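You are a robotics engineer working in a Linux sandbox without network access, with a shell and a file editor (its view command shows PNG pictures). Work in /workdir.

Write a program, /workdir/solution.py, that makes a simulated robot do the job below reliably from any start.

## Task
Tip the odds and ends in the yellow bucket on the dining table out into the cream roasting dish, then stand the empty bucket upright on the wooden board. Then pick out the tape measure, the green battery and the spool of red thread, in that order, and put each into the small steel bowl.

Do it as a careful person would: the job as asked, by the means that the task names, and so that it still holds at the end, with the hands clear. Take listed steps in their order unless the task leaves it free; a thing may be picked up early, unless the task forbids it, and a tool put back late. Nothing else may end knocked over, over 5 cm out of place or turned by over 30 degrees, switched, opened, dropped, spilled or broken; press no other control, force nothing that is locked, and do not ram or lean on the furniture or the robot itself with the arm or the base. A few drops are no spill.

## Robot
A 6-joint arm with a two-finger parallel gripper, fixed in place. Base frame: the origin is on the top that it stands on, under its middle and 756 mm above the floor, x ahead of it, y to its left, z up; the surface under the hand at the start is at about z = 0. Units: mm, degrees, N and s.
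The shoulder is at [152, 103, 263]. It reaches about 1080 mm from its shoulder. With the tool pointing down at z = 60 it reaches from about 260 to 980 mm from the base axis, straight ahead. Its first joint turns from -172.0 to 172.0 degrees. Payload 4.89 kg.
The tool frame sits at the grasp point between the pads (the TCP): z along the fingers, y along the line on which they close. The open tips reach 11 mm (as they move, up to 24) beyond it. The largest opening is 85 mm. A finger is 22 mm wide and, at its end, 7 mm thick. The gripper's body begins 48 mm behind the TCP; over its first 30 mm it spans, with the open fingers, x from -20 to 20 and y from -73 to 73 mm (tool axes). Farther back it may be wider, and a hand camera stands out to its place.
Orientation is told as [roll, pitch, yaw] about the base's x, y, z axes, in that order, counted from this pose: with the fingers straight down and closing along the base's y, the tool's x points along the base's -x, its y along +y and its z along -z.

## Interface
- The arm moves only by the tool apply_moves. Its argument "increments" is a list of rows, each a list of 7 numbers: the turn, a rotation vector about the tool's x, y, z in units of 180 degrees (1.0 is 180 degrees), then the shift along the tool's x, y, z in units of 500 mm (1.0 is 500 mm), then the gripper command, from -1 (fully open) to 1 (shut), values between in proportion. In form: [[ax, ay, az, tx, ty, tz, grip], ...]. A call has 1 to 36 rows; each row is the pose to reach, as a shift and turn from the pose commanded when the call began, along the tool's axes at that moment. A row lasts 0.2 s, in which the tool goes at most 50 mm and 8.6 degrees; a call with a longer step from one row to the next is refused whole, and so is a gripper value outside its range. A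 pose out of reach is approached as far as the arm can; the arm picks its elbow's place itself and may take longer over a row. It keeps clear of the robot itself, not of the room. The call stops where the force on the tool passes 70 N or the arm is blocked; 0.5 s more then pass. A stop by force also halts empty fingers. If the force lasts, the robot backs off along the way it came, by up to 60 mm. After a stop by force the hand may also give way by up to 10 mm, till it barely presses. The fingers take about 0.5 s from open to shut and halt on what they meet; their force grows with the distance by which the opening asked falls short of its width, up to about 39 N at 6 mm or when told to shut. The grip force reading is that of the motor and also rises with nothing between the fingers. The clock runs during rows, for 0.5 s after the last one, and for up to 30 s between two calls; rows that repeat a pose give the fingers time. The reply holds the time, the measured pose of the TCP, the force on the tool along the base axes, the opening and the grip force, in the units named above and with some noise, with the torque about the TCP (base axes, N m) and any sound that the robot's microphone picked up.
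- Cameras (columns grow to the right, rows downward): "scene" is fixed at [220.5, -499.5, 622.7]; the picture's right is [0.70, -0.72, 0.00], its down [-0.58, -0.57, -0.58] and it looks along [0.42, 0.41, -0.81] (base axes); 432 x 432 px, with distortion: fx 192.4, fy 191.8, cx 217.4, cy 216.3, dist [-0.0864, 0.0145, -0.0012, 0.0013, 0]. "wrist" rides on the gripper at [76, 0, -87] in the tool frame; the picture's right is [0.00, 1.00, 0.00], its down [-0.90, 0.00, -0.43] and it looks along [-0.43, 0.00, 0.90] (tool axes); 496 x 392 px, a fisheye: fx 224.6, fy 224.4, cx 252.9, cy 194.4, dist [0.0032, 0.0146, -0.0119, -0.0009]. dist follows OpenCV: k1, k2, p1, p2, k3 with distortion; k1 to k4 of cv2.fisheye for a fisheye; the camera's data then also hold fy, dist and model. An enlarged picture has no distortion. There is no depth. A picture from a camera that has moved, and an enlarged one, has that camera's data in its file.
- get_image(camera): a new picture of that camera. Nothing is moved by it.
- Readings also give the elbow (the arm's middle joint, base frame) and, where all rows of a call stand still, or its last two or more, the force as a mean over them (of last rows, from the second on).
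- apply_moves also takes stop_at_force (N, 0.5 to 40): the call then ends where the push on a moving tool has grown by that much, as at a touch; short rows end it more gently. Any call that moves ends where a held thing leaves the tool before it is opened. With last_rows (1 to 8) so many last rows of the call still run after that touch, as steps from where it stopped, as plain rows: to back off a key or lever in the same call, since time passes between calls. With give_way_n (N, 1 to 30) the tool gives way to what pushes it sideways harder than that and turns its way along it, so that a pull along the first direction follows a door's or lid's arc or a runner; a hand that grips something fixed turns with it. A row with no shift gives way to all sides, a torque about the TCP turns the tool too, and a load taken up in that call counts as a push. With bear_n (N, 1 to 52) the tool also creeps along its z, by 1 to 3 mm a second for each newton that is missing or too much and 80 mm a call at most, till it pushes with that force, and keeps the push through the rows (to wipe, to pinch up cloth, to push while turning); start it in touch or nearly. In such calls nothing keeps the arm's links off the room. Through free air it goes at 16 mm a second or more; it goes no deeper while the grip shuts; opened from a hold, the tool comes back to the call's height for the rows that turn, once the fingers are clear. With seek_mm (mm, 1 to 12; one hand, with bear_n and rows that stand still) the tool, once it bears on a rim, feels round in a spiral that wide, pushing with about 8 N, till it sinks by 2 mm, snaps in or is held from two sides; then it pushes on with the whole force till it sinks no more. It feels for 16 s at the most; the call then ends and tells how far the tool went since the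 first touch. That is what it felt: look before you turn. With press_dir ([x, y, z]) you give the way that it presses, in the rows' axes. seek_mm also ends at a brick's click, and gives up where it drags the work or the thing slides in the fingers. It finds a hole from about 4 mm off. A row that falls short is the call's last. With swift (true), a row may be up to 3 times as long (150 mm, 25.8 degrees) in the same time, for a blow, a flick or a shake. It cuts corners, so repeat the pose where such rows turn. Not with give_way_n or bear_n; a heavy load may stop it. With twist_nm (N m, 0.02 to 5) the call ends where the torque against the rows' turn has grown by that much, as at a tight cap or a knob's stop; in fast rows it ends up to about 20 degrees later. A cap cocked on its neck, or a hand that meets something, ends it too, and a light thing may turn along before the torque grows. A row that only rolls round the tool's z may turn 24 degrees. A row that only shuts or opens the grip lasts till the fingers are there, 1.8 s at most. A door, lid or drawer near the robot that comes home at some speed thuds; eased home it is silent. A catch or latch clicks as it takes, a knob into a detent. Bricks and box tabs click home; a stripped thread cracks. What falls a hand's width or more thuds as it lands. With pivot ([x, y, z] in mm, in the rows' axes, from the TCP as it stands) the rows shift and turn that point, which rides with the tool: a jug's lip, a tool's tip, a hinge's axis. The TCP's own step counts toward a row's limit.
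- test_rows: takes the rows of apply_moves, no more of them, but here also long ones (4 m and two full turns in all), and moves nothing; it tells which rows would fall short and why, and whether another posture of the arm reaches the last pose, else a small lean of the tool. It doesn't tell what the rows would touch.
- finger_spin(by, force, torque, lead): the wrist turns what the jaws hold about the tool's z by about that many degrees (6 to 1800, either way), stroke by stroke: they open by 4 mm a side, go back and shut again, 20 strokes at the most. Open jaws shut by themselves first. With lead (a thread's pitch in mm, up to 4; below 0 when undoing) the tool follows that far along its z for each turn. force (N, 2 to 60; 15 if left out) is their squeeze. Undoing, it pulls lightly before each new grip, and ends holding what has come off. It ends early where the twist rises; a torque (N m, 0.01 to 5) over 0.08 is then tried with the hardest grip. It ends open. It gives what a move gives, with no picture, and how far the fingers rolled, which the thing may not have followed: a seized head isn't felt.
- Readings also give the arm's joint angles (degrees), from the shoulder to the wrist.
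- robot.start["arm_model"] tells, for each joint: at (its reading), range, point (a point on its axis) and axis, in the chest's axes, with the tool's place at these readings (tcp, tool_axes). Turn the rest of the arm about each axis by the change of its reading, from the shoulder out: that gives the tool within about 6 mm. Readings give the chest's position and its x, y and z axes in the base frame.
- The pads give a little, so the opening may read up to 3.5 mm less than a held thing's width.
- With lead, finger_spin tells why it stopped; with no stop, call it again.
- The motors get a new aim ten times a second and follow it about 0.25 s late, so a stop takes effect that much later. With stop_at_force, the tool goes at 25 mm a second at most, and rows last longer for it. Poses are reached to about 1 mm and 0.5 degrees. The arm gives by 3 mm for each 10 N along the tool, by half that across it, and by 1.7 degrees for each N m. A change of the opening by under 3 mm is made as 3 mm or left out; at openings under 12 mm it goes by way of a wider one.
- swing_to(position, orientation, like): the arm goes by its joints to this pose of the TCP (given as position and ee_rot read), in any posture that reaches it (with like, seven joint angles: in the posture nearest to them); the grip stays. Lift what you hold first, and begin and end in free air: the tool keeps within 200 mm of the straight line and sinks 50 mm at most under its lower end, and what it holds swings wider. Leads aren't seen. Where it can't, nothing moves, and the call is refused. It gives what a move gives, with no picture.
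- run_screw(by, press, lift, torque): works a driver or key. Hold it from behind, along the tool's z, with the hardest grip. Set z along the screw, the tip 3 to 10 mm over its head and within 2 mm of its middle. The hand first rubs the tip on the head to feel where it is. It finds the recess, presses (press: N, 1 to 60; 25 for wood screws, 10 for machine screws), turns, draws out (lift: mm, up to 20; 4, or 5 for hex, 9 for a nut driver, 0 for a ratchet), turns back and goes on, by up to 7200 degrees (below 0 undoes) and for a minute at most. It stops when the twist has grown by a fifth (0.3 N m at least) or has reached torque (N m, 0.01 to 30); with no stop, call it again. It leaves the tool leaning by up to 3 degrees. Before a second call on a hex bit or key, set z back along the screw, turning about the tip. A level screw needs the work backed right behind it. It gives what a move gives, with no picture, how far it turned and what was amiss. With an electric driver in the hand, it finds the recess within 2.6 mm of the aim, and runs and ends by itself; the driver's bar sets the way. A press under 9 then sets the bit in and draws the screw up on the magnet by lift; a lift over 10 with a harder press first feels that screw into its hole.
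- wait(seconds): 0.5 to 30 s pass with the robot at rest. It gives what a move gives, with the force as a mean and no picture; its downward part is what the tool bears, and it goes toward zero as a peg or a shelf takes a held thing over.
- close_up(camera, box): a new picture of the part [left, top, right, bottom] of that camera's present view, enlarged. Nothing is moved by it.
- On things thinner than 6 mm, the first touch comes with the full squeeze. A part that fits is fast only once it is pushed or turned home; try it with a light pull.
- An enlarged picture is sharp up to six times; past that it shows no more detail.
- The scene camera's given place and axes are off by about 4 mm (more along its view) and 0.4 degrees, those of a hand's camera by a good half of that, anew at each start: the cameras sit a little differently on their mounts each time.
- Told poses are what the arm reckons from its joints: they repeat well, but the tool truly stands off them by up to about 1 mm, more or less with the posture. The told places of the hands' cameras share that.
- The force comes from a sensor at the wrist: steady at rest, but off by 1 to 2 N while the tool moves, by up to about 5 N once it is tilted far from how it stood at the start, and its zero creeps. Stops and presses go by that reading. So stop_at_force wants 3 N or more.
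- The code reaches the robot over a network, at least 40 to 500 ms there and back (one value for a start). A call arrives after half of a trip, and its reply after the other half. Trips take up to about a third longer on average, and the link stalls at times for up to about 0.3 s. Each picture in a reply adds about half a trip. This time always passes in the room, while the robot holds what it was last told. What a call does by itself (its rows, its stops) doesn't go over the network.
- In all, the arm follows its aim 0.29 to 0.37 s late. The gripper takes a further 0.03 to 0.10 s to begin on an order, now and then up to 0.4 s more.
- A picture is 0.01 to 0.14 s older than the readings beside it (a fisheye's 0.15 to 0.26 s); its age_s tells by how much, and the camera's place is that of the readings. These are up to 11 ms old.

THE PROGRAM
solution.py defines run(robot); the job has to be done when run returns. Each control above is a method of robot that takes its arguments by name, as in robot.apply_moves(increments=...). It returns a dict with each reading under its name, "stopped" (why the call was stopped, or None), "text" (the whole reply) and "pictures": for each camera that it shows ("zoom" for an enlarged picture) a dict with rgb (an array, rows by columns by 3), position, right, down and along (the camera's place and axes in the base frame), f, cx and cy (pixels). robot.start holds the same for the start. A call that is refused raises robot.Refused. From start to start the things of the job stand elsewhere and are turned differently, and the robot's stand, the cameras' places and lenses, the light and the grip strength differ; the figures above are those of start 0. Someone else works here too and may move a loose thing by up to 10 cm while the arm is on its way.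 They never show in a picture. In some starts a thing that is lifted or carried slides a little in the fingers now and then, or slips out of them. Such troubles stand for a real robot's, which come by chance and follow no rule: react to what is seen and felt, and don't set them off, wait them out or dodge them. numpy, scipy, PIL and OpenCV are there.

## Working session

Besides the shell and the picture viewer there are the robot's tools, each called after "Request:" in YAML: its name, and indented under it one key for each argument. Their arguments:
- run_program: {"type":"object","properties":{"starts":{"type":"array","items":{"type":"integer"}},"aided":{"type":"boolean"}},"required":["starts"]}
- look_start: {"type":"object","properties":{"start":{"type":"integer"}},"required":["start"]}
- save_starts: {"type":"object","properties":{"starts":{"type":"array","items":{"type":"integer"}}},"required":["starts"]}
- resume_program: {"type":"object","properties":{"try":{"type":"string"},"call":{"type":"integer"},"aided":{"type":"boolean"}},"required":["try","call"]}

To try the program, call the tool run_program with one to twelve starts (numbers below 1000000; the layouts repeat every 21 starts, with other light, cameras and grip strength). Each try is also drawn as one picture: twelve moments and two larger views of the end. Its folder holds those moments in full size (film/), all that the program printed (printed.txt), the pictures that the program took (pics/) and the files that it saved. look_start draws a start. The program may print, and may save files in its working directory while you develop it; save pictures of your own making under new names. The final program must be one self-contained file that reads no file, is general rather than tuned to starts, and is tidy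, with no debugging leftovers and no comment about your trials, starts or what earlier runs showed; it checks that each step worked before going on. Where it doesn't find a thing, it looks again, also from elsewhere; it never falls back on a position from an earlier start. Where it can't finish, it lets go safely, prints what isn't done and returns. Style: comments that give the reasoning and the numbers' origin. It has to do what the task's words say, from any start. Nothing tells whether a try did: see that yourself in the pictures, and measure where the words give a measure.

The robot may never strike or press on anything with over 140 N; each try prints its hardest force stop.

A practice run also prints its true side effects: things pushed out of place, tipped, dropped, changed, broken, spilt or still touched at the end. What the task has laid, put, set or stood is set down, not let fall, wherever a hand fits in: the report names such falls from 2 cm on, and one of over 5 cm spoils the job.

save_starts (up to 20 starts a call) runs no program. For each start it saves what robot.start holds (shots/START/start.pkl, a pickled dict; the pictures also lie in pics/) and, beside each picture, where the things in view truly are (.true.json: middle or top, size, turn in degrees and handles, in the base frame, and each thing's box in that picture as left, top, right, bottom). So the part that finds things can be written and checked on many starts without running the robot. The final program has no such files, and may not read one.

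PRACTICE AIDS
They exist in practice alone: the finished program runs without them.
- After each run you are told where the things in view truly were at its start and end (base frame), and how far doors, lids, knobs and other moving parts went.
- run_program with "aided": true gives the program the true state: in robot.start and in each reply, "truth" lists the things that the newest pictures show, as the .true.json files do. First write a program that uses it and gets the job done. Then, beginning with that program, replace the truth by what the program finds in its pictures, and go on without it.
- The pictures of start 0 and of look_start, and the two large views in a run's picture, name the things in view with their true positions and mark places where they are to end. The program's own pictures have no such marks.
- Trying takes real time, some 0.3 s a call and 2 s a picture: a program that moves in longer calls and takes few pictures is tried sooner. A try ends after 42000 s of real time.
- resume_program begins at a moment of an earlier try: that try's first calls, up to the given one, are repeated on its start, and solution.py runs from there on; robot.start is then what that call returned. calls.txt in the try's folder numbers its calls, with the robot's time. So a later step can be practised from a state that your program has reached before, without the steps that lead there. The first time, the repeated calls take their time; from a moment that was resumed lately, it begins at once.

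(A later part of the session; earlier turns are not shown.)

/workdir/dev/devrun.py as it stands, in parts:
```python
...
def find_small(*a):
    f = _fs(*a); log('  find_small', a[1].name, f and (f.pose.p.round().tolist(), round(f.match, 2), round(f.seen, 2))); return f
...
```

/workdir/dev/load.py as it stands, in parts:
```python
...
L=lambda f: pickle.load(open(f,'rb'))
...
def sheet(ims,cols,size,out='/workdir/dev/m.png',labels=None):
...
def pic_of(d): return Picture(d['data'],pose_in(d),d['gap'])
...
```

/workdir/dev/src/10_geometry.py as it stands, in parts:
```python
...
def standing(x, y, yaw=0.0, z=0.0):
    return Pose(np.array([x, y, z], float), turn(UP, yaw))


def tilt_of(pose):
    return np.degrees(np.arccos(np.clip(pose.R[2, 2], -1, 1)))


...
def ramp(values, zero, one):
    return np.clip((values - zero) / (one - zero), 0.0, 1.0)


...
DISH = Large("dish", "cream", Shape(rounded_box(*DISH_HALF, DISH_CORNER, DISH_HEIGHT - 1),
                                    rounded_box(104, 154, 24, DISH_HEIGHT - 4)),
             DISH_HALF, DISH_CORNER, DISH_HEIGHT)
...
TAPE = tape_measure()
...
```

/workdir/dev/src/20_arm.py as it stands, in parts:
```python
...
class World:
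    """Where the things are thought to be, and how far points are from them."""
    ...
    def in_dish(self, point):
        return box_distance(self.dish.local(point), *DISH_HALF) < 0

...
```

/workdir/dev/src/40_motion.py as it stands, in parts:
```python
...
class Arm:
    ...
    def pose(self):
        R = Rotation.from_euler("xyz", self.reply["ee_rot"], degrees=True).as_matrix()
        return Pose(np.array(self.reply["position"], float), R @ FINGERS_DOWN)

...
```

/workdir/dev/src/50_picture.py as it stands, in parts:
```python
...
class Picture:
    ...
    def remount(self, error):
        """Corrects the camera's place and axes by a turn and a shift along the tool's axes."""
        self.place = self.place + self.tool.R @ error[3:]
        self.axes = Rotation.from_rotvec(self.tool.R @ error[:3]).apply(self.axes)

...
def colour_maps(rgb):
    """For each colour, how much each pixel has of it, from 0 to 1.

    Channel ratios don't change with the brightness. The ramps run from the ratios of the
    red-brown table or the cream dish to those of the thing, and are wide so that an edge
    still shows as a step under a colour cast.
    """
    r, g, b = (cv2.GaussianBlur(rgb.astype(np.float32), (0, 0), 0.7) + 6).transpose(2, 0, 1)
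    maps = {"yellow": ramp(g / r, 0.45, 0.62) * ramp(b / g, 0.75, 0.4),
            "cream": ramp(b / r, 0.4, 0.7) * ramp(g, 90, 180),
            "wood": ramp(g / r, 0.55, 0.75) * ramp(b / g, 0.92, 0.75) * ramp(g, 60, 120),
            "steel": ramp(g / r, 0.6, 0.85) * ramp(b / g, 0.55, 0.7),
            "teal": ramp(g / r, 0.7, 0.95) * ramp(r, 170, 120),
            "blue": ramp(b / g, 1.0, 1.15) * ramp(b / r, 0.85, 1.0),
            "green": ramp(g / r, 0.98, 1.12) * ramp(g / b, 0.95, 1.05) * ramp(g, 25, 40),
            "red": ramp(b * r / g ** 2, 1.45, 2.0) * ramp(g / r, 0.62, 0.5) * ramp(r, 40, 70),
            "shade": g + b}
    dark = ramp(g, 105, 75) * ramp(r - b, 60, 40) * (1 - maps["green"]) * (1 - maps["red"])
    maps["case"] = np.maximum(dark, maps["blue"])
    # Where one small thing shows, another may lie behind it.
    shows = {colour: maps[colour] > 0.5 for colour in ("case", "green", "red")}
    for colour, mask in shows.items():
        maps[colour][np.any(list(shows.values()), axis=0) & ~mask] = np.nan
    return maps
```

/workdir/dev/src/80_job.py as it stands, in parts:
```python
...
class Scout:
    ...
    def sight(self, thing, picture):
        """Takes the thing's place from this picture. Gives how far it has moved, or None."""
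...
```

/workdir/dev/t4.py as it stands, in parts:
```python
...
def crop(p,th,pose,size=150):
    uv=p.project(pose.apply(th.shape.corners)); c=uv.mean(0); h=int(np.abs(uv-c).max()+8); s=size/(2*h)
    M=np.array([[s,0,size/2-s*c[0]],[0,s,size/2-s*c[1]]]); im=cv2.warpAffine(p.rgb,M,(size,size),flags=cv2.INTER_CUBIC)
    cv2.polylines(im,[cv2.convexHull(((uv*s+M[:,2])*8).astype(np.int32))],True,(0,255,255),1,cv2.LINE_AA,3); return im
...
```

```bash
cd /workdir; cat dev/src/80_job.py
```

```text
# ---------------------------------------------------------------- looking about

# Views of the table from 630 mm, as bearing from the first joint's axis, distance and pitch.
# The first group covers most of the arm's reach; the others are for what that leaves unfound.
SURVEY = ([(a, 500, 0) for a in (-70, -40, -10, 20)],
          [(a, 850, 26) for a in (10, -15, -40, -65)],
          [(a, 480, 0) for a in (-100, -55, 5, 50, 80)])
TABLE_MIDDLE, TABLE_EXTENT = np.array([500.0, -100.0, 0.0]), 800


class Scout:
    """Keeps the world's picture of the table up to date, by moving the hand camera about."""

    def __init__(self, arm, world):
        self.arm, self.world = arm, world
        self.load = None                        # points of the small thing in hand, tool frame

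    def go(self, goal):
        path = plan_transit(self.world, self.arm.pose, goal, self.load)
        if path is None:
            raise Stopped("there is no free way")
        self.arm.follow(path, 1.0 if self.load is None else 0.7)

    def aim(self, target, distance, wish=(0, 0, 0), earlier=()):
        """Takes the camera to a view of target; it stays where it is if there is none."""
        path = plan_look(self.world, self.arm.pose, np.array(target, float), distance, wish,
                         [picture.place for picture in earlier], self.load)
        if path:
            self.arm.follow(path, 1.0 if self.load is None else 0.7)

    def picture(self):
        picture = self.arm.picture()
        if self.load is not None:
            picture.hide(picture.cover(picture.tool.apply(self.load)), picture.maps)
        return picture

    def sweep(self, views):
        """Pictures from these survey views, beginning at the nearer end."""
        poses = [camera_pose(SHOULDER * [1, 1, 0] + distance * heading(course), course, pitch, 630)
                 for course, distance, pitch in views]
        if apart(poses[-1], self.arm.pose) < apart(poses[0], self.arm.pose):
            poses.reverse()
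        for pose in poses:
            self.go(pose)
            yield self.picture()

    def blank_out(self, pictures, sought):
        """Hides the things that could be taken for the sought one, or stand in front of it."""
        world = self.world
        for picture in pictures:
            if world.bucket is not None and sought is not BUCKET:
                picture.hide(picture.cover(world.bucket.apply(BUCKET_SKIN)), [sought.colour])
            for other in (DISH, BOARD) if sought is BOWL else ():
                pose = getattr(world, other.name)
                if pose is not None:
                    picture.hide(picture.cover(pose.apply(other.shape.corners)), [sought.colour])

    def survey(self):
        """Finds the four large things and what else stands about, and trues the camera."""
        world, pictures = self.world, []
        self.arm.shift(UP * max(450 - self.arm.pose.p[2], 0), 1.0)
        for views in SURVEY:
            pictures += self.sweep(views)
            for thing in LARGE_THINGS:
                self.blank_out(pictures, thing)
                fit = find_large(pictures, thing, TABLE_MIDDLE, TABLE_EXTENT)
                setattr(world, thing.name, fit and fit.pose)
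            missing = [thing.name for thing in LARGE_THINGS if getattr(world, thing.name) is None]
            if not missing:
                break
        else:
            raise Unfinished("can't find the " + " or the ".join(missing))
        # Candles are 260 high on a foot 84 across; the fruit stands up to 100 high in its bowl.
        for x, y in find_candles(pictures, TABLE_MIDDLE, TABLE_EXTENT):
            if min(np.hypot(x - p.p[0], y - p.p[1]) for p in (world.bucket, world.board)) > 160:
                world.others += [post(x, y, 24, 265), post(x, y, 48, 60)]
        fruit = find_large(pictures, FRUIT_BOWL, TABLE_MIDDLE, TABLE_EXTENT)
        if fruit:
            world.others.append(post(*fruit.pose.p[:2], 145, 100))
        for swing in (-90, 90):
            self.aim(world.dish.p, 330, (0, 0, swing))
            pictures.append(self.picture())
        self.blank_out(pictures[-2:], DISH)
        self.arm.mount = mount_error(pictures, [(t, getattr(world, t.name)) for t in LARGE_THINGS])

    def sight(self, thing, picture):
        """Takes the thing's place from this picture. Gives how far it has moved, or None."""
        old = getattr(self.world, thing.name)
        self.blank_out([picture], thing)
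        fit = find_large([picture], thing, old.p, 160, old.p[2], [old])
        if fit is None:
            return None
        setattr(self.world, thing.name, fit.pose)
        turned = abs(wrap(2 * (fit.pose.yaw - old.yaw))) / 2 if thing.half[0] != thing.half[1] else 0
        return apart(fit.pose, old) + np.radians(turned) * thing.half[1]

    def look_at(self, thing, distance):
        """A picture from over the thing, whose place is taken from it; farther off if need be."""
        failed = []
        for _ in range(5):
            target = getattr(self.world, thing.name).p + UP * thing.top / 2
            self.aim(target, distance * (1 + 0.4 * len(failed)), earlier=failed)
            picture = self.picture()
            moved = self.sight(thing, picture)
            if moved is None:
                failed.append(picture)
            elif moved < 40:
                return picture
        raise Unfinished(f"can't find the {thing.name} again")

    def look_at_bucket(self):
        """Takes the bucket's pose, leaning or not, from two or three sides; gives the top view."""
        world, pictures = self.world, []
        outward = bearing(world.bucket.p - SHOULDER)
        for distance, wish in ((330, (0, 0, 0)), (400, (outward + 60, 36, 0)),
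                               (400, (outward - 60, 36, 0)), (520, (outward, 24, 0))):
            self.aim(world.bucket.p + BUCKET_HEIGHT * UP, distance, wish, pictures)
            pictures.append(self.picture())
            fits = [find_large(pictures, BUCKET, world.bucket.p, 400, z) for z in (0, BOARD_HEIGHT)]
            level = [f for f in fits if f and f.match > 0.8
                     and world.floor_at(f.pose.p) == f.pose.p[2]
                     and world.distance(f.pose.apply(ring(BUCKET_FOOT - 5, 2)), ("bucket",)).min() > 0]
            if not level and len(pictures) > 2:
                # It may have come down on the edge of the board or the dish.
                seeds = likely_places(pictures, BUCKET, world.bucket.p, 600, 20.0)
                level = [f for f in (fit_outline(pictures, BUCKET.colour, BUCKET.shape, seed, LEANING,
                                                 (60, 40, 25, 15, 8, 5)) for seed in seeds)
                         if f.match > 0.6 and tilt_of(f.pose) < 35]
            if level:
                world.bucket = turned_to_handle(pictures, max(level, key=lambda f: f.match).pose)
                return pictures[0]
        raise Unfinished("the bucket isn't to be found standing")

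    def likely_spots(self, thing, near):
        """Where the small thing seems to be: in dish or bowl, near that place, then anywhere."""
        world = self.world
        for vessel in sorted((DISH, BOWL), key=lambda v: np.linalg.norm(getattr(world, v.name).p - near)):
            picture = self.look_at(vessel, 300 if vessel is DISH else 230)
            inside = world.in_dish if vessel is DISH else world.in_bowl
            yield from [s for s in marked_spots([picture], thing, getattr(world, vessel.name).p, 200)
                        if inside(s)][:2]
        # Off the table there are red rugs and blue glints; two views must agree on the height.
        pictures = []
        for course in (0, 120, 240):
            self.aim(near * [1, 1, 0], 420, (course, 24, 0), pictures)
            pictures.append(self.picture())
        for views in ((),) + SURVEY:
            pictures = list(self.sweep(views)) if views else pictures
            fit = find_small(pictures, thing, world, TABLE_MIDDLE, TABLE_EXTENT)
            if fit and fit.match > 0.5:
                yield fit.pose.p

    def locate(self, thing, near):
        """The small thing's pose, and those of the others next to it, from two enlarged views."""
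        world = self.world
        for spot in self.likely_spots(thing, near):
            # The camera stays on the side of the vessel's middle, where no wall is in its way.
            middle = world.dish.p if world.in_dish(spot) else world.bowl.p if world.in_bowl(spot) else SHOULDER
            pictures = []
            for side in (-60, 60):
                self.aim(spot, 240, (bearing(spot - middle) + side, 24, 0), pictures)
                pictures.append(self.arm.close_up(spot, 95))
            fit = find_small(pictures, thing, world, spot, 70)
            if convincing(fit):
                others = [(t, find_small(pictures, t, world, fit.pose.p, 110))
                          for t in SMALL_THINGS if t is not thing]
                return fit.pose, [(t, f.pose) for t, f in others if f and f.match > 0.5]
        raise Unfinished(f"can't find the {thing.name}")

    def lies_there(self, thing, pose):
        """Whether a picture from here agrees that the small thing, and its dish, haven't moved."""
        picture = self.picture()
        if self.world.in_dish(pose.p):
            if (self.sight(DISH, picture) or 0) > 8:
                return False
            mouth = self.world.dish.apply(rounded_box(105, 155, 25, DISH_HEIGHT))
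            picture.hide(~picture.cover(mouth), picture.maps)
        if judge([picture], thing, pose).seen < 0.4:
            return True
        fit = judge([picture], thing, settle([picture], thing, pose, (0, 0, 6, 4, 4, 0), -100))
        return convincing(fit) and apart(fit.pose, pose) < 6


# ---------------------------------------------------------------- the job

RIM_OPENING = 55.0                              # leaves 20 mm to each side of the bucket's lip


class Job:
    def __init__(self, robot):
        self.arm, self.world = Arm(robot), World()
        self.scout = Scout(self.arm, self.world)
        self.hold = None                        # on the bucket, while the hand has it
        self.tipped = False
        self.in_bowl = []                       # the things in it, with their poses in its frame

    def let_go(self):
        """Frees the hand: what it holds goes back the way it came and is set down first."""
        arm = self.arm
        if arm.holds_something and arm.trail:
            first, way = arm.trail[0], arm.trail[::-1]
            try:
                arm.follow([x for x in way if np.linalg.norm(x.p - first.p) > 30], 0.6)
                arm.feel(first, 8)
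            except Stopped:
                if arm.holds_something:
                    arm.feel(arm.pose.shifted(-UP * (arm.pose.p[2] - 25)), 8)
        if self.hold:
            self.world.bucket = raised(arm.pose.then(self.hold.grip.inverse()), 0)
        if arm.opening == 0:
            arm.set_fingers(RIM_OPENING if self.hold else arm.gap + 8)
        self.hold = self.scout.load = None
        for way_out in (-100 * arm.pose.R[:, 2], 100 * UP):
            if self.world.path_room(line(arm.pose, arm.pose.shifted(way_out), 4))[-1] > 0:
                return arm.shift(way_out)

    # -- the bucket

    def bucket_is_full(self, picture):
        """The smallest thing covers 680 square mm; a glint may do so too, so the dish decides."""
        if not self.tipped:
            return True
        if bucket_contents(picture, self.world.bucket) < 150:
            return False
        views = [self.scout.look_at(DISH, 300)]
        self.scout.aim(self.world.dish.p, 300, (0, 24, 0), views)
        views.append(self.scout.picture())
        return not all(any(map(self.world.in_dish, marked_spots(views, t, self.world.dish.p, 200)))
                       for t in SMALL_THINGS)

    def bucket_is_on_board(self):
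        """Level, and with its foot over the board's edge by a finger's breadth at most."""
        foot = self.world.board.local(self.world.bucket.apply(ring(BUCKET_FOOT, 0)))
        return tilt_of(self.world.bucket) < 4 and box_distance(foot, *BOARD_HALF).max() < 8

    def held_bucket(self):
        return raised(self.arm.pose.then(self.hold.grip.inverse()))

    def carry(self, buckets, pace):
        self.arm.follow(tool_poses(self.hold, buckets), pace)
        if not self.arm.holds_something:
            raise Stopped("the bucket has slipped out")

    def sight_past_bucket(self, thing):
        """How far the thing has moved, by a picture taken with the bucket in hand; or None."""
        picture = self.arm.picture()
        self.world.bucket = self.held_bucket()
        picture.hide(picture.cover(self.world.bucket.apply(self.hold.skin)), picture.maps)
        return self.scout.sight(thing, picture)

    def take_bucket(self, to_tip):
        arm, world = self.arm, self.world
        hold, path = plan_hold(world, arm.pose, to_tip)
        arm.opening = RIM_OPENING
        arm.follow(path)
        again = fit_outline([arm.picture()], BUCKET.colour, BUCKET.shape, world.bucket,
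                            ROUND_ON_TABLE, (15, 8, 5))
        if again.match < 0.5 or apart(again.pose, world.bucket) > 10:
            raise Stopped("the bucket has been moved")
        goal = world.bucket.then(hold.grip)
        # The rim ends 6 mm from the palm, so a touch in the last 15 mm is only that.
        if arm.feel(goal, 8) and np.linalg.norm(arm.pose.p - goal.p) > 15:
            raise Stopped("a finger has met the rim")
        arm.set_fingers(0)
        self.hold = hold
        self.carry(line(world.bucket, raised(world.bucket), 4), 0.5)

    def tip_bucket(self):
        world, hold = self.world, self.hold
        for _ in range(4):
            approach = plan_approach(world, hold, self.held_bucket())
            if approach is None:
                break
            way, path = approach
            self.carry(path, 0.7)
            moved = self.sight_past_bucket(DISH)
            if moved is None:
                break
            if moved < 15:
                # Slowly from 70 degrees on, so that the things slide out and aren't thrown.
                for tilts, pace in ((np.linspace(0, 70, 8), 0.7), (np.linspace(70, way.limit, 12), 0.25),
                                    (np.linspace(way.limit, 0, 20), 0.7)):
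                    self.carry(tipping_path(world, hold, way.course, way.ahead, tilts), pace)
                    if tilts[-1] == way.limit:
                        self.tipped = True
                        self.arm.send([self.arm.pose] * 5)
                return
        raise Stopped("the bucket can't be got over the dish")

    def stand_bucket(self):
        arm, world, hold = self.arm, self.world, self.hold
        for _ in range(4):
            spot = world.board.apply(plan_bucket_spot(world))
            plan = plan_standing(world, hold, self.held_bucket(), spot)
            if plan is None:
                break
            self.carry(plan[0], 0.7)
            moved = self.sight_past_bucket(BOARD)
            if moved is None:
                break
            over = plan[1]
            path = plan_carry(world, hold, plan[0][-1], over)
            if moved < 6 and path:
                # The hand leans back by the sag. Beyond the bucket's weight of 4.5 N, it presses.
                level = rocked(hold.angle, hold.grip, SAG)
                self.carry(path + [raised(over, BOARD_HEIGHT + 45).then(level)], 0.6)
                arm.feel(raised(over, BOARD_HEIGHT - 6).then(level).then(hold.grip), 7, 2.5)
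                arm.set_fingers(RIM_OPENING)
                self.hold, world.bucket = None, raised(over, BOARD_HEIGHT)
                return arm.withdraw(100)
        raise Stopped("the bucket can't be got over the board")

    def see_to_bucket(self):
        """Tips it out and stands it on the board, as far as the pictures show that it needs to be."""
        for _ in range(7):
            try:
                full = self.bucket_is_full(self.scout.look_at_bucket())
                if not full and self.bucket_is_on_board():
                    return
                self.take_bucket(full)
                if full:
                    self.tip_bucket()
                self.stand_bucket()
            except Stopped as trouble:
                print("Trying again:", trouble)
                self.let_go()
                self.scout.look_at(DISH, 300)
                self.scout.look_at(BOARD, 330)
        raise Unfinished("the bucket won't be handled")

    # -- the small things

    def bowl_ground(self):
        bowl = self.world.bowl
        return Ground(self.world, bowl.p, [(t, bowl.then(pose)) for t, pose in self.in_bowl])

    def choose_grasp(self, thing, pose, ground, least):
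        """The grasp that is best for both taking the thing and setting it down, or None."""
        bowl, options = self.bowl_ground(), []
        for grasp in plan_grasps(self.world, ground, thing, pose, least):
            release = plan_release(self.world, bowl, thing, grasp)
            if release:
                options.append((grasp.cost + 0.6 * release[0], grasp))
        return min(options, key=lambda o: o[0])[1] if options else None

    def drag(self, thing, pose, ground):
        arm, plan = self.arm, plan_drag(self.world, ground, thing, pose)
        if plan is None:
            raise Stopped(f"the {thing.name} can't be got at")
        tool, stroke = plan
        arm.opening = 0
        self.scout.go(tool.shifted(UP * 70))
        if arm.feel(tool.shifted(-5 * UP), 4, 3.0):
            rows = line(arm.pose, arm.pose.shifted(stroke), 14)
            arm.send(rows + rows[-1:], bear_n=6, press_dir=(-UP @ arm.pose.R).tolist())
        arm.shift(UP * 70)

    def pick(self, thing, pose, grasp):
        arm = self.arm
        arm.opening = grasp.opening
        self.scout.go(grasp.tool.shifted(-HOVER * grasp.tool.R[:, 2]))
        if not self.scout.lies_there(thing, pose):
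            raise Stopped(f"the {thing.name} has moved")
        # The tips end a mm or two over the floor, so a touch in the last 3 mm is only that.
        if arm.feel(grasp.tool, 5, 4.0) and np.linalg.norm(arm.pose.p - grasp.tool.p) > 3:
            raise Blocked("a finger has met something")
        arm.set_fingers(0)
        # The pads give by 3.5 mm, and the spool's thread is 4.5 thinner than its flanges.
        if not grasp.width - 9 < arm.gap < grasp.width + 5:
            raise Blocked(f"the fingers haven't closed on the {thing.name}")
        self.scout.load = grasp.held.apply(thing.shape.corners * 1.15)
        arm.shift(UP * (HOVER + 15), 0.5)

    def place(self, thing, grasp):
        arm, world = self.arm, self.world
        for _ in range(5):
            release = plan_release(world, self.bowl_ground(), thing, grasp)
            if release is None:
                break
            tool = release[1]
            self.scout.go(tool.shifted(UP * 80))
            if not arm.holds_something:
                raise Stopped(f"the {thing.name} has slipped out")
            planned = world.bowl
            moved = self.scout.sight(BOWL, self.scout.picture())
            if moved is None or moved > 8:
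                self.scout.look_at(BOWL, 230)
                continue
            tool = tool.shifted(world.bowl.p - planned.p)
            arm.follow([tool.shifted(UP * 45)], 0.5)
            # It goes 3 mm past the plan at most: more would tip the light bowl.
            if arm.feel(tool.shifted(-3 * UP), 4, 2.0) and arm.pose.p[2] > tool.p[2] + 20:
                arm.shift(UP * 50)
                self.scout.look_at(BOWL, 230)
                continue
            arm.set_fingers(max(arm.gap + 3, grasp.width) + 7)
            self.scout.load = None
            return arm.withdraw(HOVER)
        raise Stopped(f"the {thing.name} can't be got into the bowl")

    def transfer(self, thing):
        """Brings a small thing into the bowl, and returns once it has been seen there."""
        world, near, least = self.world, self.world.dish.p, 2
        for _ in range(10):
            try:
                pose, others = self.scout.locate(thing, near)
                if world.in_bowl(pose.p):
                    self.in_bowl = [(t, world.bowl.inverse().then(x)) for t, x in others + [(thing, pose)]]
                    return
                ground = Ground(world, pose.p, others)
                grasp = self.choose_grasp(thing, pose, ground, least)
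                if grasp is None:
                    self.drag(thing, pose, ground)
                    least = 2
                else:
                    self.pick(thing, pose, grasp)
                    self.place(thing, grasp)
                near = self.arm.pose.p
            except Stopped as trouble:
                print("Trying again:", trouble)
                least += 2 * isinstance(trouble, Blocked)
                self.let_go()
                near = self.arm.pose.p
        raise Unfinished(f"the {thing.name} won't go into the bowl")


def run(robot):
    job = Job(robot)
    steps = [("finding the things", job.scout.survey),
             ("tipping the bucket out and standing it on the board", job.see_to_bucket)]
    steps += [(f"putting the {thing.name} into the bowl", partial(job.transfer, thing))
              for thing in SMALL_THINGS]
    steps.append(("checking that the bucket still stands on the board", job.see_to_bucket))
    for k, (_, step) in enumerate(steps):
        try:
            step()
        except (Unfinished, Stopped, robot.Refused) as trouble:
            print(f"Stopped, as {trouble}. Not done:", "; ".join(name for name, _ in steps[k:]))
            with contextlib.suppress(Stopped, robot.Refused):
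                job.let_go()
            return
    print("Done.")
```

```bash
cd /workdir; cat dev/shim.py dev/devrun.py dev/load.py dev/see.py; cat dev/t4.py; ls runs
```

```text
# ======================================================================== DEV SHIM
import pickle as _pk, sys as _sys, time as _time, traceback as _tb
_LOG = open('log.txt', 'a') if False else None
def log(*a):
    with open('log.txt', 'a') as f: print(*a, file=f)
class _Spy:
    def __init__(s, robot):
        s._r = robot; s.start = robot.start; s.Refused = robot.Refused; s.n = 0; s.last = robot.start; s.truth = {}; s.tag = ''
        s._note(robot.start)
    def _note(s, r):
        for t in r.get('truth') or []: s.truth[t['name']] = t
    def _who(s):
        f = _sys._getframe(2); names = []
        while f and f.f_code.co_name not in ('run', '_run'):
            names.append(f.f_code.co_name); f = f.f_back
        return '<'.join(n for n in names if n not in ('send', 'picture', '<lambda>', '<listcomp>'))[:70]
    def __getattr__(s, name):
        def call(**kw):
            r = getattr(s._r, name)(**kw); s.n += 1; s._note(r)
            if name in ('get_image', 'close_up'):
                d = list(r['pictures'].values())[0]
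                _pk.dump(dict(data=d, position=s.last['position'], ee_rot=s.last['ee_rot'], gap=s.last['finger_gap'], truth=dict(s.truth), seen=[t['name'] for t in r.get('truth') or []], tag=s.tag, who=s._who()), open('p%03d.pkl' % s.n, 'wb'))
                log(s.n, name, s.tag, s._who())
            elif name == 'apply_moves':
                s.last = r
                log(s.n, 't', r['t'], s._who(), 'rows', len(kw['increments']), 'p', r['position'], 'F', r['wrist_force'], 'gap', r['finger_gap'], r['grip_force'], *(['STOP', r['stopped']] if r['stopped'] else []), *[l for l in r['text'].split('\n') if 'sound' in l.lower() or 'heard' in l.lower()])
            return r
        return call

_run = run
def _wrap(cls, name, fmt):
    f = getattr(cls, name)
    def g(self, *a, **k):
        t = _time.process_time()
        try: r = f(self, *a, **k)
        except Exception as e:
            log('  !!', name, repr(e)[:150]); raise
        try: log('  >>', name, fmt(self, a, r), 'cpu %.1f' % (_time.process_time() - t))
        except Exception as e: log('  >>', name, 'fmt', repr(e))
        return r
    setattr(cls, name, g)
_NM = {'bucket':'bucket','dish':'roasting dish','board':'bread board','bowl':'prep bowl','tape measure':'tape measure','battery':'battery','spool':'spool of thread'}
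def _err(s, name, pose):
    t = s.arm.robot.truth.get(_NM[name])
    if pose is None: return name + ' None'
    o = '%s %s yaw %.0f tilt %.0f' % (name, pose.p.round().astype(int).tolist(), pose.yaw, tilt_of(pose))
    return o + (' err %s' % (pose.p - t['centre']).round()[:3 if name in ('tape measure','battery','spool') else 2].astype(int).tolist() if t else '')
_wrap(Scout, 'survey', lambda s, a, r: ([_err(s, t.name, getattr(s.world, t.name)) for t in LARGE_THINGS], [o.pose.p[:2].round().tolist() for o in s.world.others[::2]], (s.arm.mount * np.repeat([57.3, 1], 3)).round(1).tolist()))
_wrap(Scout, 'sight', lambda s, a, r: (r if r is None else round(r, 1), _err(s, a[0].name, getattr(s.world, a[0].name))))
_wrap(Scout, 'look_at_bucket', lambda s, a, r: (_err(s, 'bucket', s.world.bucket), int(bucket_contents(r, s.world.bucket))))
_wrap(Scout, 'locate', lambda s, a, r: [_err(s, a[0].name, r[0])] + [_err(s, t.name, p) for t, p in r[1]])
_wrap(Scout, 'lies_there', lambda s, a, r: r)
_wrap(Job, 'choose_grasp', lambda s, a, r: r and ('cost %.0f open %d width %d lean %.0f z %.1f' % (r.cost, r.opening, r.width, 180 - tilt_of(r.tool), r.tool.p[2]), r.held.p.round().tolist()))
for _n in ('take_bucket', 'tip_bucket', 'stand_bucket', 'drag', 'pick', 'place', 'let_go'): _wrap(Job, _n, lambda s, a, r: '')
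_fs = find_small
def find_small(*a):
    f = _fs(*a); log('  find_small', a[1].name, f and (f.pose.p.round().tolist(), round(f.match, 2), round(f.seen, 2))); return f
_pr = plan_release
def plan_release(*a):
    r = _pr(*a)
    if _sys._getframe(1).f_code.co_name == 'place' and r:
        P = r[1].then(a[3].held); log('  release cost %.0f tcp z %.1f lean %.0f thing r %.0f z %.0f tilt %.0f room %.0f' % (r[0], r[1].p[2], 180 - tilt_of(r[1]), apart(P, a[0].bowl), P.p[2], tilt_of(P), a[0].path_room([r[1]], ('bowl',), False)[0]))
    return r
def run(robot):
    try: _run(_Spy(robot))
    except Exception:
        log(_tb.format_exc()); print(_tb.format_exc()[-700:])
import glob,sys,pickle,time,json
sys.path.insert(0,'/workdir/dev')
for f in sorted(glob.glob('/workdir/dev/src/[0-9]*.py')): exec(compile(open(f).read(),f,'exec'))
L=lambda f: pickle.load(open(f,'rb'))
def tool_of(d):
    # tool pose from a wrist picture's camera
    A=np.array([d['right'],d['down'],d['along']]).T
    c,s=np.cos(np.radians(CAMERA_PITCH)),np.sin(np.radians(CAMERA_PITCH))
    R=A@np.array([[0,1,0],[-c,0,-s],[-s,0,c]]); return Pose(d['position']-R@CAMERA_PLACE,R)
def sheet(ims,cols,size,out='/workdir/dev/m.png',labels=None):
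    o=[]
    for k,im in enumerate(ims):
        im=np.asarray(im)
        if im.dtype!=np.uint8: im=(np.nan_to_num(im.astype(float)).clip(0,1)*255).astype(np.uint8)
        if im.ndim==2: im=np.dstack([im]*3)
        s=size/max(im.shape[:2]); im=cv2.resize(np.ascontiguousarray(im[:,:,::-1]),None,fx=s,fy=s,interpolation=cv2.INTER_AREA if s<1 else cv2.INTER_CUBIC)
        if labels: cv2.putText(im,str(labels[k]),(3,13),0,0.45,(0,255,0),1)
        o.append(im)
    H=max(i.shape[0] for i in o); W=max(i.shape[1] for i in o)
    o=[np.pad(i,((0,H-i.shape[0]),(0,W-i.shape[1]),(0,0))) for i in o]
    while len(o)%cols: o.append(o[0]*0)
    cv2.imwrite(out,np.vstack([np.hstack(o[i:i+cols]) for i in range(0,len(o),cols)]))
def pose_in(d): return Pose(np.array(d['position'],float),Rotation.from_euler('xyz',d['ee_rot'],degrees=True).as_matrix()@FINGERS_DOWN)
def pic_of(d): return Picture(d['data'],pose_in(d),d['gap'])
def pkls(pat,tags=None):
    for f in sorted(glob.glob('/workdir/runs/'+pat+'/p[0-9]*.pkl')):
        d=L(f); d['name']=f.split('/')[-2].split('start')[1]+':'+f.split('/')[-1][1:4]
        if tags is None or d['tag'] in tags: yield d
NM={'bucket':'bucket','dish':'roasting dish','board':'bread board','bowl':'prep bowl','tape measure':'tape measure','battery':'battery','spool':'spool of thread'}
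def draw(p,colour,shape,pose,reach=6,usemap=False,size=400,margin=12):
    pts,n,d,h,px=find_edges(p,colour,shape,pose,reach)
    uv=p.project(pose.apply(shape.corners)); lo=np.maximum(uv.min(0)-margin,0).astype(int); hi=np.minimum(uv.max(0)+margin,p.rgb.shape[1::-1]).astype(int)
    im=p.rgb if not usemap else np.dstack([(np.nan_to_num(p.maps[colour],nan=.3)*255).astype(np.uint8)]*3)
    im=im[lo[1]:hi[1],lo[0]:hi[0]]
    if im.size==0: return np.zeros((9,9,3),np.uint8)
    s=size/max(im.shape[:2]); im=cv2.resize(im,None,fx=s,fy=s,interpolation=cv2.INTER_CUBIC)
    f=lambda X: ((p.project(X)-lo+.5)*s-.5).round().astype(int)
    for a,b,hh in zip(f(pts),f(pts+n*d[:,None]),h):
        cv2.circle(im,tuple(a),1,(0,0,255),-1)
        if hh>.1: cv2.circle(im,tuple(b),2,(0,255,0),1)
    return im
exec(open('/workdir/dev/load.py').read())
# see.py COLS SIZE files...
fs=sys.argv[3:]; D=[L(f) for f in fs]
sheet([d['data']['rgb'] for d in D],int(sys.argv[1]),int(sys.argv[2]),labels=[f.split('/')[-1][1:4]+' '+d['tag'] for f,d in zip(fs,D)])
exec(open('/workdir/dev/load.py').read())
CAL=L('dev/cal2.pkl'); ims=[]; lab=[]
def crop(p,th,pose,size=150):
    uv=p.project(pose.apply(th.shape.corners)); c=uv.mean(0); h=int(np.abs(uv-c).max()+8); s=size/(2*h)
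    M=np.array([[s,0,size/2-s*c[0]],[0,s,size/2-s*c[1]]]); im=cv2.warpAffine(p.rgb,M,(size,size),flags=cv2.INTER_CUBIC)
    cv2.polylines(im,[cv2.convexHull(((uv*s+M[:,2])*8).astype(np.int32))],True,(0,255,255),1,cv2.LINE_AA,3); return im
if __name__=='__main__':
  for run in sorted(glob.glob('runs/009*')+glob.glob('runs/010*')):
    D=[d for d in pkls(run[5:],('dish','items')) if d['data'].get('model')=='fisheye']
    if not D or run[-2:] in('22','23'): continue
    P=[pic_of(d) for d in D]; T=D[-1]['truth']; w=World()
    for p in P: p.remount(CAL[run[-2:]])
    tp=lambda n: standing(*T[n]['centre'][:2],T[n]['yaw']); w.dish,w.board=tp('roasting dish'),tp('bread board')
    o=[]
    for th in SMALL_THINGS:
        if 'z' in sys.argv:
            P=[pic_of(d) for d in pkls(run[5:],('zoom '+NM[th.name],))]
            for p in P: p.remount(CAL[run[-2:]])
        t=time.time(); f=find_small(P,th,w,w.dish.p,220); tr=T[NM[th.name]]
        if f is None: o.append('none'); continue
        o.append('%s m%.2f s%.2f tilt%.0f %.1fs'%((f.pose.p-tr['centre']).round(1),f.match,f.seen,tilt_of(f.pose),time.time()-t))
        ims.append(crop(P[1],th,f.pose)); lab.append(run[-2:])
    print(run[-2:],*o,sep=' | ')
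  sheet(ims,9,150,labels=lab)
003_start0
004_start0
006_start0
006_start21
006_start42
006_start84
007_start0
008_start0
009_start0
010_start22
010_start23
010_start24
010_start25
010_start26
010_start27
010_start28
010_start29
010_start30
010_start31
010_start32
010_start34
011_start34
012_start22
012_start34
013_start26
```

```bash
cd /workdir; grep -v -E "^[0-9]+ (t|get_image|close_up) " runs/013_start26/log.txt | cut -c1-200 | head -60; echo ...; tail -60 runs/013_start26/log.txt | cut -c1-200
```

```text
  >> survey (['bucket [301, -333, 0] yaw 0 tilt 0 err [-3, -1]', 'dish [585, -587, 0] yaw 135 tilt 0 err [-2, 0]', 'board [521, -71, 0] yaw 45 tilt 0 err [-2, 0]', 'bowl [837, -305, 0] yaw 0 tilt 0 er
  >> look_at_bucket ('bucket [303, -332, 0] yaw 42 tilt 0 err [-1, 0]', 1264) cpu 0.2
  >> take_bucket  cpu 4.2
  >> sight (np.float64(1.2), 'dish [585, -588, 0] yaw 135 tilt 0 err [-2, -1]') cpu 0.1
  >> tip_bucket  cpu 1.3
  >> sight (np.float64(2.9), 'board [523, -72, 0] yaw 45 tilt 0 err [0, -1]') cpu 0.1
  >> stand_bucket  cpu 1.9
  >> look_at_bucket ('bucket [524, -69, 16] yaw 165 tilt 0 err [-2, 1]', 0) cpu 0.2
  >> sight (np.float64(1.2), 'dish [586, -587, 0] yaw 135 tilt 0 err [-1, 0]') cpu 0.1
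  find_small tape measure ([575.0, -526.0, 21.0], np.float64(0.94), np.float64(1.0))
  find_small battery ([520.0, -608.0, 12.0], np.float64(0.99), np.float64(0.91))
  find_small spool None
  >> locate ['tape measure [575, -526, 21] yaw 152 tilt 0 err [-2, 0, 0]', 'battery [520, -608, 12] yaw -166 tilt 90 err [-1, 0, 0]'] cpu 2.3
  >> choose_grasp ('cost 6 open 83 width 66 lean 0 z 29.5', [0.0, 0.0, 8.0]) cpu 2.2
  >> sight (np.float64(0.6), 'dish [585, -587, 0] yaw 135 tilt 0 err [-2, 0]') cpu 0.1
  >> lies_there True cpu 0.2
  >> pick  cpu 0.2
  release cost 30 tcp z 38.7 lean 0 thing r 0 z 30 tilt 0 room 38
  >> sight (np.float64(0.9), 'bowl [838, -304, 0] yaw 0 tilt 0 err [-1, 0]') cpu 0.0
  >> place  cpu 0.5
  >> sight (np.float64(2.0), 'bowl [839, -303, 0] yaw 0 tilt 0 err [-1, -1]') cpu 0.0
  find_small tape measure ([865.0, -309.0, 44.0], np.float64(0.91), np.float64(1.0))
  find_small battery None
  find_small spool None
  >> locate ['tape measure [865, -309, 44] yaw -92 tilt 89 err [27, -4, 17]'] cpu 2.7
  >> sight (np.float64(0.3), 'dish [586, -587, 0] yaw 135 tilt 0 err [-1, 0]') cpu 0.1
  find_small battery ([519.0, -609.0, 12.0], np.float64(0.99), np.float64(0.97))
  find_small tape measure None
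  find_small spool None
  >> locate ['battery [519, -609, 12] yaw -168 tilt 90 err [-2, -1, 0]'] cpu 0.9
  >> choose_grasp ('cost 7 open 30 width 14 lean 0 z 31.0', [-0.0, 0.0, 19.0]) cpu 3.8
  >> sight (np.float64(2.6), 'dish [587, -586, 0] yaw 135 tilt 0 err [0, 1]') cpu 0.1
  >> lies_there True cpu 0.1
  >> pick  cpu 0.2
  release cost 20 tcp z 39.0 lean 0 thing r 18 z 20 tilt 90 room 41
  >> sight (np.float64(0.4), 'bowl [839, -302, 0] yaw 0 tilt 0 err [-1, 0]') cpu 0.0
  >> sight (np.float64(0.3), 'bowl [839, -302, 0] yaw 0 tilt 0 err [-1, 0]') cpu 0.0
  release cost 20 tcp z 39.0 lean 0 thing r 18 z 20 tilt 90 room 41
  >> sight (np.float64(0.4), 'bowl [839, -302, 0] yaw 0 tilt 0 err [-1, 0]') cpu 0.0
  >> sight (np.float64(0.4), 'bowl [839, -302, 0] yaw 0 tilt 0 err [-1, 0]') cpu 0.0
  release cost 20 tcp z 39.0 lean 0 thing r 18 z 20 tilt 90 room 41
  >> sight (np.float64(0.5), 'bowl [839, -302, 0] yaw 0 tilt 0 err [-1, 0]') cpu 0.0
  >> sight (np.float64(0.7), 'bowl [839, -302, 0] yaw 0 tilt 0 err [-1, 0]') cpu 0.0
  release cost 20 tcp z 39.0 lean 0 thing r 18 z 20 tilt 90 room 41
  >> sight (np.float64(0.7), 'bowl [839, -302, 0] yaw 0 tilt 0 err [-1, 0]') cpu 0.0
  >> sight (np.float64(0.6), 'bowl [839, -303, 0] yaw 0 tilt 0 err [-1, -1]') cpu 0.0
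  release cost 20 tcp z 39.0 lean 0 thing r 18 z 20 tilt 90 room 41
  >> sight (np.float64(0.6), 'bowl [839, -302, 0] yaw 0 tilt 0 err [-1, 0]') cpu 0.0
  >> sight (np.float64(0.8), 'bowl [838, -302, 0] yaw 0 tilt 0 err [-2, 0]') cpu 0.0
  !! place Stopped("the battery can't be got into the bowl")
  >> let_go  cpu 0.3
  >> sight (np.float64(2.7), 'dish [586, -587, 0] yaw 135 tilt 0 err [-1, 0]') cpu 0.1
  find_small battery ([519.0, -609.0, 12.0], np.float64(0.98), np.float64(0.97))
  find_small tape measure None
  find_small spool None
  >> locate ['battery [519, -609, 12] yaw -169 tilt 90 err [-1, -1, 0]'] cpu 0.9
  >> choose_grasp ('cost 7 open 30 width 14 lean 0 z 31.0', [-0.0, 0.0, 19.0]) cpu 3.9
  >> sight (np.float64(2.2), 'dish [587, -587, 0] yaw 135 tilt 0 err [0, 0]') cpu 0.1
  >> lies_there True cpu 0.1
  >> pick  cpu 0.2
...
  >> let_go  cpu 0.3
836 t 1664.4 follow<aim<look_at<likely_spots<locate<g<transfer rows 8 p [584.1, -633.0, 224.6] F [0.4, 0.0, 0.4] gap 22.5 0.2
837 get_image  look_at<likely_spots<locate<g<transfer
  >> sight (np.float64(1.9), 'dish [585, -587, 0] yaw 135 tilt 0 err [-2, 0]') cpu 0.1
839 t 1668.3 follow<aim<locate<g<transfer rows 13 p [493.3, -659.6, 156.5] F [0.2, -1.1, 1.0] gap 22.5 0.1
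840 close_up  close_up<locate<g<transfer
842 t 1673.4 follow<aim<locate<g<transfer rows 19 p [565.5, -594.1, 156.5] F [1.1, 0.7, 0.1] gap 22.5 0.0
843 close_up  close_up<locate<g<transfer
  find_small battery ([512.0, -610.0, 12.0], np.float64(0.99), np.float64(0.98))
  find_small tape measure None
  find_small spool None
  >> locate ['battery [512, -610, 12] yaw -173 tilt 90 err [-2, 0, 0]'] cpu 0.7
  >> choose_grasp ('cost 7 open 30 width 14 lean 0 z 31.0', [0.0, 0.0, 19.0]) cpu 3.3
845 t 1680.2 follow<go<pick<g<transfer rows 10 p [511.8, -609.2, 115.9] F [0.8, 0.7, 0.9] gap 30.5 0.0
846 get_image  lies_there<g<pick<g<transfer
  >> sight (np.float64(13.6), 'dish [577, -597, 0] yaw 135 tilt 0 err [-10, -10]') cpu 0.1
  >> lies_there False cpu 0.1
  !! pick Stopped('the battery has moved')
848 t 1683.4 follow<shift<let_go<g<transfer rows 10 p [511.7, -609.3, 215.8] F [0.0, 0.3, 1.0] gap 30.5 0.0
  >> let_go  cpu 0.0
850 t 1686.0 follow<aim<look_at<likely_spots<locate<g<transfer rows 8 p [573.8, -643.3, 224.4] F [0.7, 0.7, 0.3] gap 30.5 0.1
851 get_image  look_at<likely_spots<locate<g<transfer
  >> sight (np.float64(13.7), 'dish [586, -587, 0] yaw 135 tilt 0 err [-1, 0]') cpu 0.1
853 t 1689.8 follow<aim<locate<g<transfer rows 13 p [494.3, -658.9, 156.1] F [0.7, 0.6, 0.0] gap 30.5 0.1
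854 close_up  close_up<locate<g<transfer
856 t 1694.8 follow<aim<locate<g<transfer rows 19 p [564.4, -594.8, 156.9] F [-0.1, 0.6, 1.1] gap 30.5 0.1
857 close_up  close_up<locate<g<transfer
  find_small battery ([513.0, -610.0, 12.0], np.float64(0.99), np.float64(0.95))
  find_small tape measure None
  find_small spool None
  >> locate ['battery [513, -610, 12] yaw -173 tilt 90 err [-1, 0, 0]'] cpu 0.8
  >> choose_grasp ('cost 7 open 30 width 14 lean 0 z 31.0', [0.0, 0.0, 19.0]) cpu 3.3
859 t 1701.7 follow<go<pick<g<transfer rows 10 p [512.3, -609.1, 116.0] F [0.1, 1.2, 0.9] gap 30.5 0.1
860 get_image  lies_there<g<pick<g<transfer
  >> sight (np.float64(12.7), 'dish [577, -596, 0] yaw 135 tilt 0 err [-10, -9]') cpu 0.1
  >> lies_there False cpu 0.1
  !! pick Stopped('the battery has moved')
862 t 1704.9 follow<shift<let_go<g<transfer rows 10 p [512.4, -608.7, 216.3] F [0.7, 0.8, 0.6] gap 30.5 0.1
  >> let_go  cpu 0.0
864 t 1707.7 follow<aim<look_at<likely_spots<locate<g<transfer rows 9 p [574.0, -642.7, 223.7] F [0.6, 0.7, 0.5] gap 30.5 0.0
865 get_image  look_at<likely_spots<locate<g<transfer
  >> sight (np.float64(12.8), 'dish [586, -587, 0] yaw 135 tilt 0 err [-1, 0]') cpu 0.1
867 t 1713.8 follow<aim<locate<g<transfer rows 24 p [568.6, -604.1, 156.1] F [0.7, 1.2, 1.1] gap 30.5 0.1
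868 close_up  close_up<locate<g<transfer
870 t 1718.8 follow<aim<locate<g<transfer rows 19 p [565.1, -593.8, 156.8] F [0.3, 1.6, 0.1] gap 30.5 0.1
871 close_up  close_up<locate<g<transfer
  find_small battery ([513.0, -610.0, 12.0], np.float64(0.99), np.float64(0.93))
  find_small tape measure None
  find_small spool None
  >> locate ['battery [513, -610, 12] yaw -173 tilt 90 err [-1, 0, 0]'] cpu 0.9
  >> choose_grasp ('cost 7 open 30 width 14 lean 0 z 31.0', [0.0, 0.0, 19.0]) cpu 3.8
873 t 1726.2 follow<go<pick<g<transfer rows 10 p [512.3, -609.8, 115.8] F [0.9, 0.6, 1.2] gap 30.5 0.1
874 get_image  lies_there<g<pick<g<transfer
  >> sight (np.float64(13.3), 'dish [577, -596, 0] yaw 135 tilt 0 err [-10, -9]') cpu 0.1
  >> lies_there False cpu 0.1
  !! pick Stopped('the battery has moved')
876 t 1729.4 follow<shift<let_go<g<transfer rows 10 p [512.4, -610.2, 216.3] F [0.7, 0.6, 0.1] gap 30.5 0.0
  >> let_go  cpu 0.0
878 t 1732.3 follow<shift<let_go<g rows 10 p [512.5, -609.9, 316.1] F [0.0, 0.4, 0.3] gap 30.5 0.2
  >> let_go  cpu 0.0
```

```bash
cd /workdir; python3 dev/see.py 3 450 runs/013_start26/p098.pkl runs/013_start26/p103.pkl runs/013_start26/p106.pkl
```

```text
(no output)
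```

View /workdir/dev/m.png

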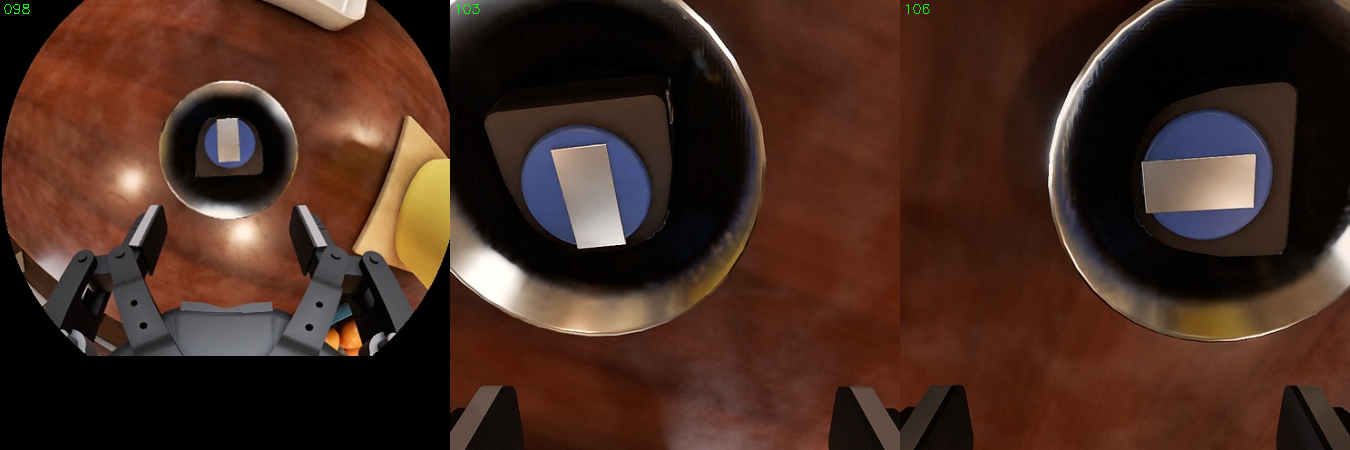

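```bash
cd /workdir; cat > dev/t2.py <<'E'
exec(open('/workdir/dev/load.py').read())
for n in (103,106):
    d=L('runs/013_start26/p%03d.pkl'%n); p=pic_of(d); print(p.rgb.shape)
    T=d['truth']['tape measure']; print(T)
    im=cv2.GaussianBlur(p.rgb,(0,0),2); s=im.shape[0]/450
    for x,y in ((150,100),(130,82),(250,100),(240,220),(60,40),(100,280)) if n==103 else ((370,110),(370,240),(250,230),(220,100),(420,150),(300,290)):
        print(x,y,im[int(y*s),int(x*s)])
E
python3 dev/t2.py; grep -i -A12 "at its end\|at the end" runs/013_start26/*.txt | head -5; ls runs/013_start26 | grep -v pkl
```

```text
(496, 496, 3)
{'name': 'tape measure', 'centre': [838.0, -305.0, 27.0], 'size': [72.0, 32.0, 67.0], 'yaw': -18.0, 'tilt': 97, 'foot_top_z': [7.0, 47.0]}
150 100 [45 29 20]
130 82 [8 6 4]
250 100 [7 4 2]
240 220 [ 5  6 13]
60 40 [7 4 1]
100 280 [27 21 18]
(496, 496, 3)
{'name': 'tape measure', 'centre': [838.0, -305.0, 27.0], 'size': [72.0, 32.0, 67.0], 'yaw': -18.0, 'tilt': 97, 'foot_top_z': [7.0, 47.0]}
370 110 [63 43 33]
370 240 [59 41 32]
250 230 [23 14 10]
220 100 [4 3 1]
420 150 [11  5  3]
300 290 [6 3 1]
calls.txt
film
film.png
log.txt
pics
printed.txt
solution.py
```

```bash
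cd /workdir; python3 - <<'E'
import re
def sub(f,a,b):
    s=open(f).read(); assert s.count(a)==1,(f,a,s.count(a)); open(f,'w').write(s.replace(a,b))
sub('dev/src/50_picture.py','''    maps["case"] = np.maximum(dark, maps["blue"])
''','''    # Near black may be the case's shaded side or the mirror of the bowl's inside, so it says little.
    maps["case"] = np.maximum(dark * (0.35 + 0.65 * ramp(r, 20, 36)), maps["blue"])
''')
sub('dev/src/80_job.py','''        """Whether a picture from here agrees that the small thing, and its dish, haven't moved."""
        picture = self.picture()
        if self.world.in_dish(pose.p):
            if (self.sight(DISH, picture) or 0) > 8:
                return False
''','''        """Whether a picture from here agrees that the small thing hasn't moved."""
        picture = self.picture()
        if self.world.in_dish(pose.p):
''')
E
cat > dev/t2.py <<'E'
exec(open('/workdir/dev/load.py').read())
import importlib; from t4 import crop
D=[L('runs/013_start26/p%03d.pkl'%n) for n in (103,106)]; P=[pic_of(d) for d in D]; T=D[-1]['truth']; w=World()
CAL=L('dev/cal2.pkl')
for p in P: p.remount(CAL['26'])
tp=lambda n: standing(*T[n]['centre'][:2],T[n]['yaw']); w.dish,w.board,w.bowl=tp('roasting dish'),tp('bread board'),tp('prep bowl')
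f=find_small(P,TAPE,w,w.bowl.p,70); print(f.pose.p-T['tape measure']['centre'],tilt_of(f.pose),f.match,f.seen)
sheet([crop(p,TAPE,f.pose,350) for p in P]+[p.maps['case'] for p in P],4,350)
E
python3 dev/t2.py
```

```text
[-1.70391297 -0.5632395   6.17233272] 8.165130356232837 0.8444998777534922 1.0
```

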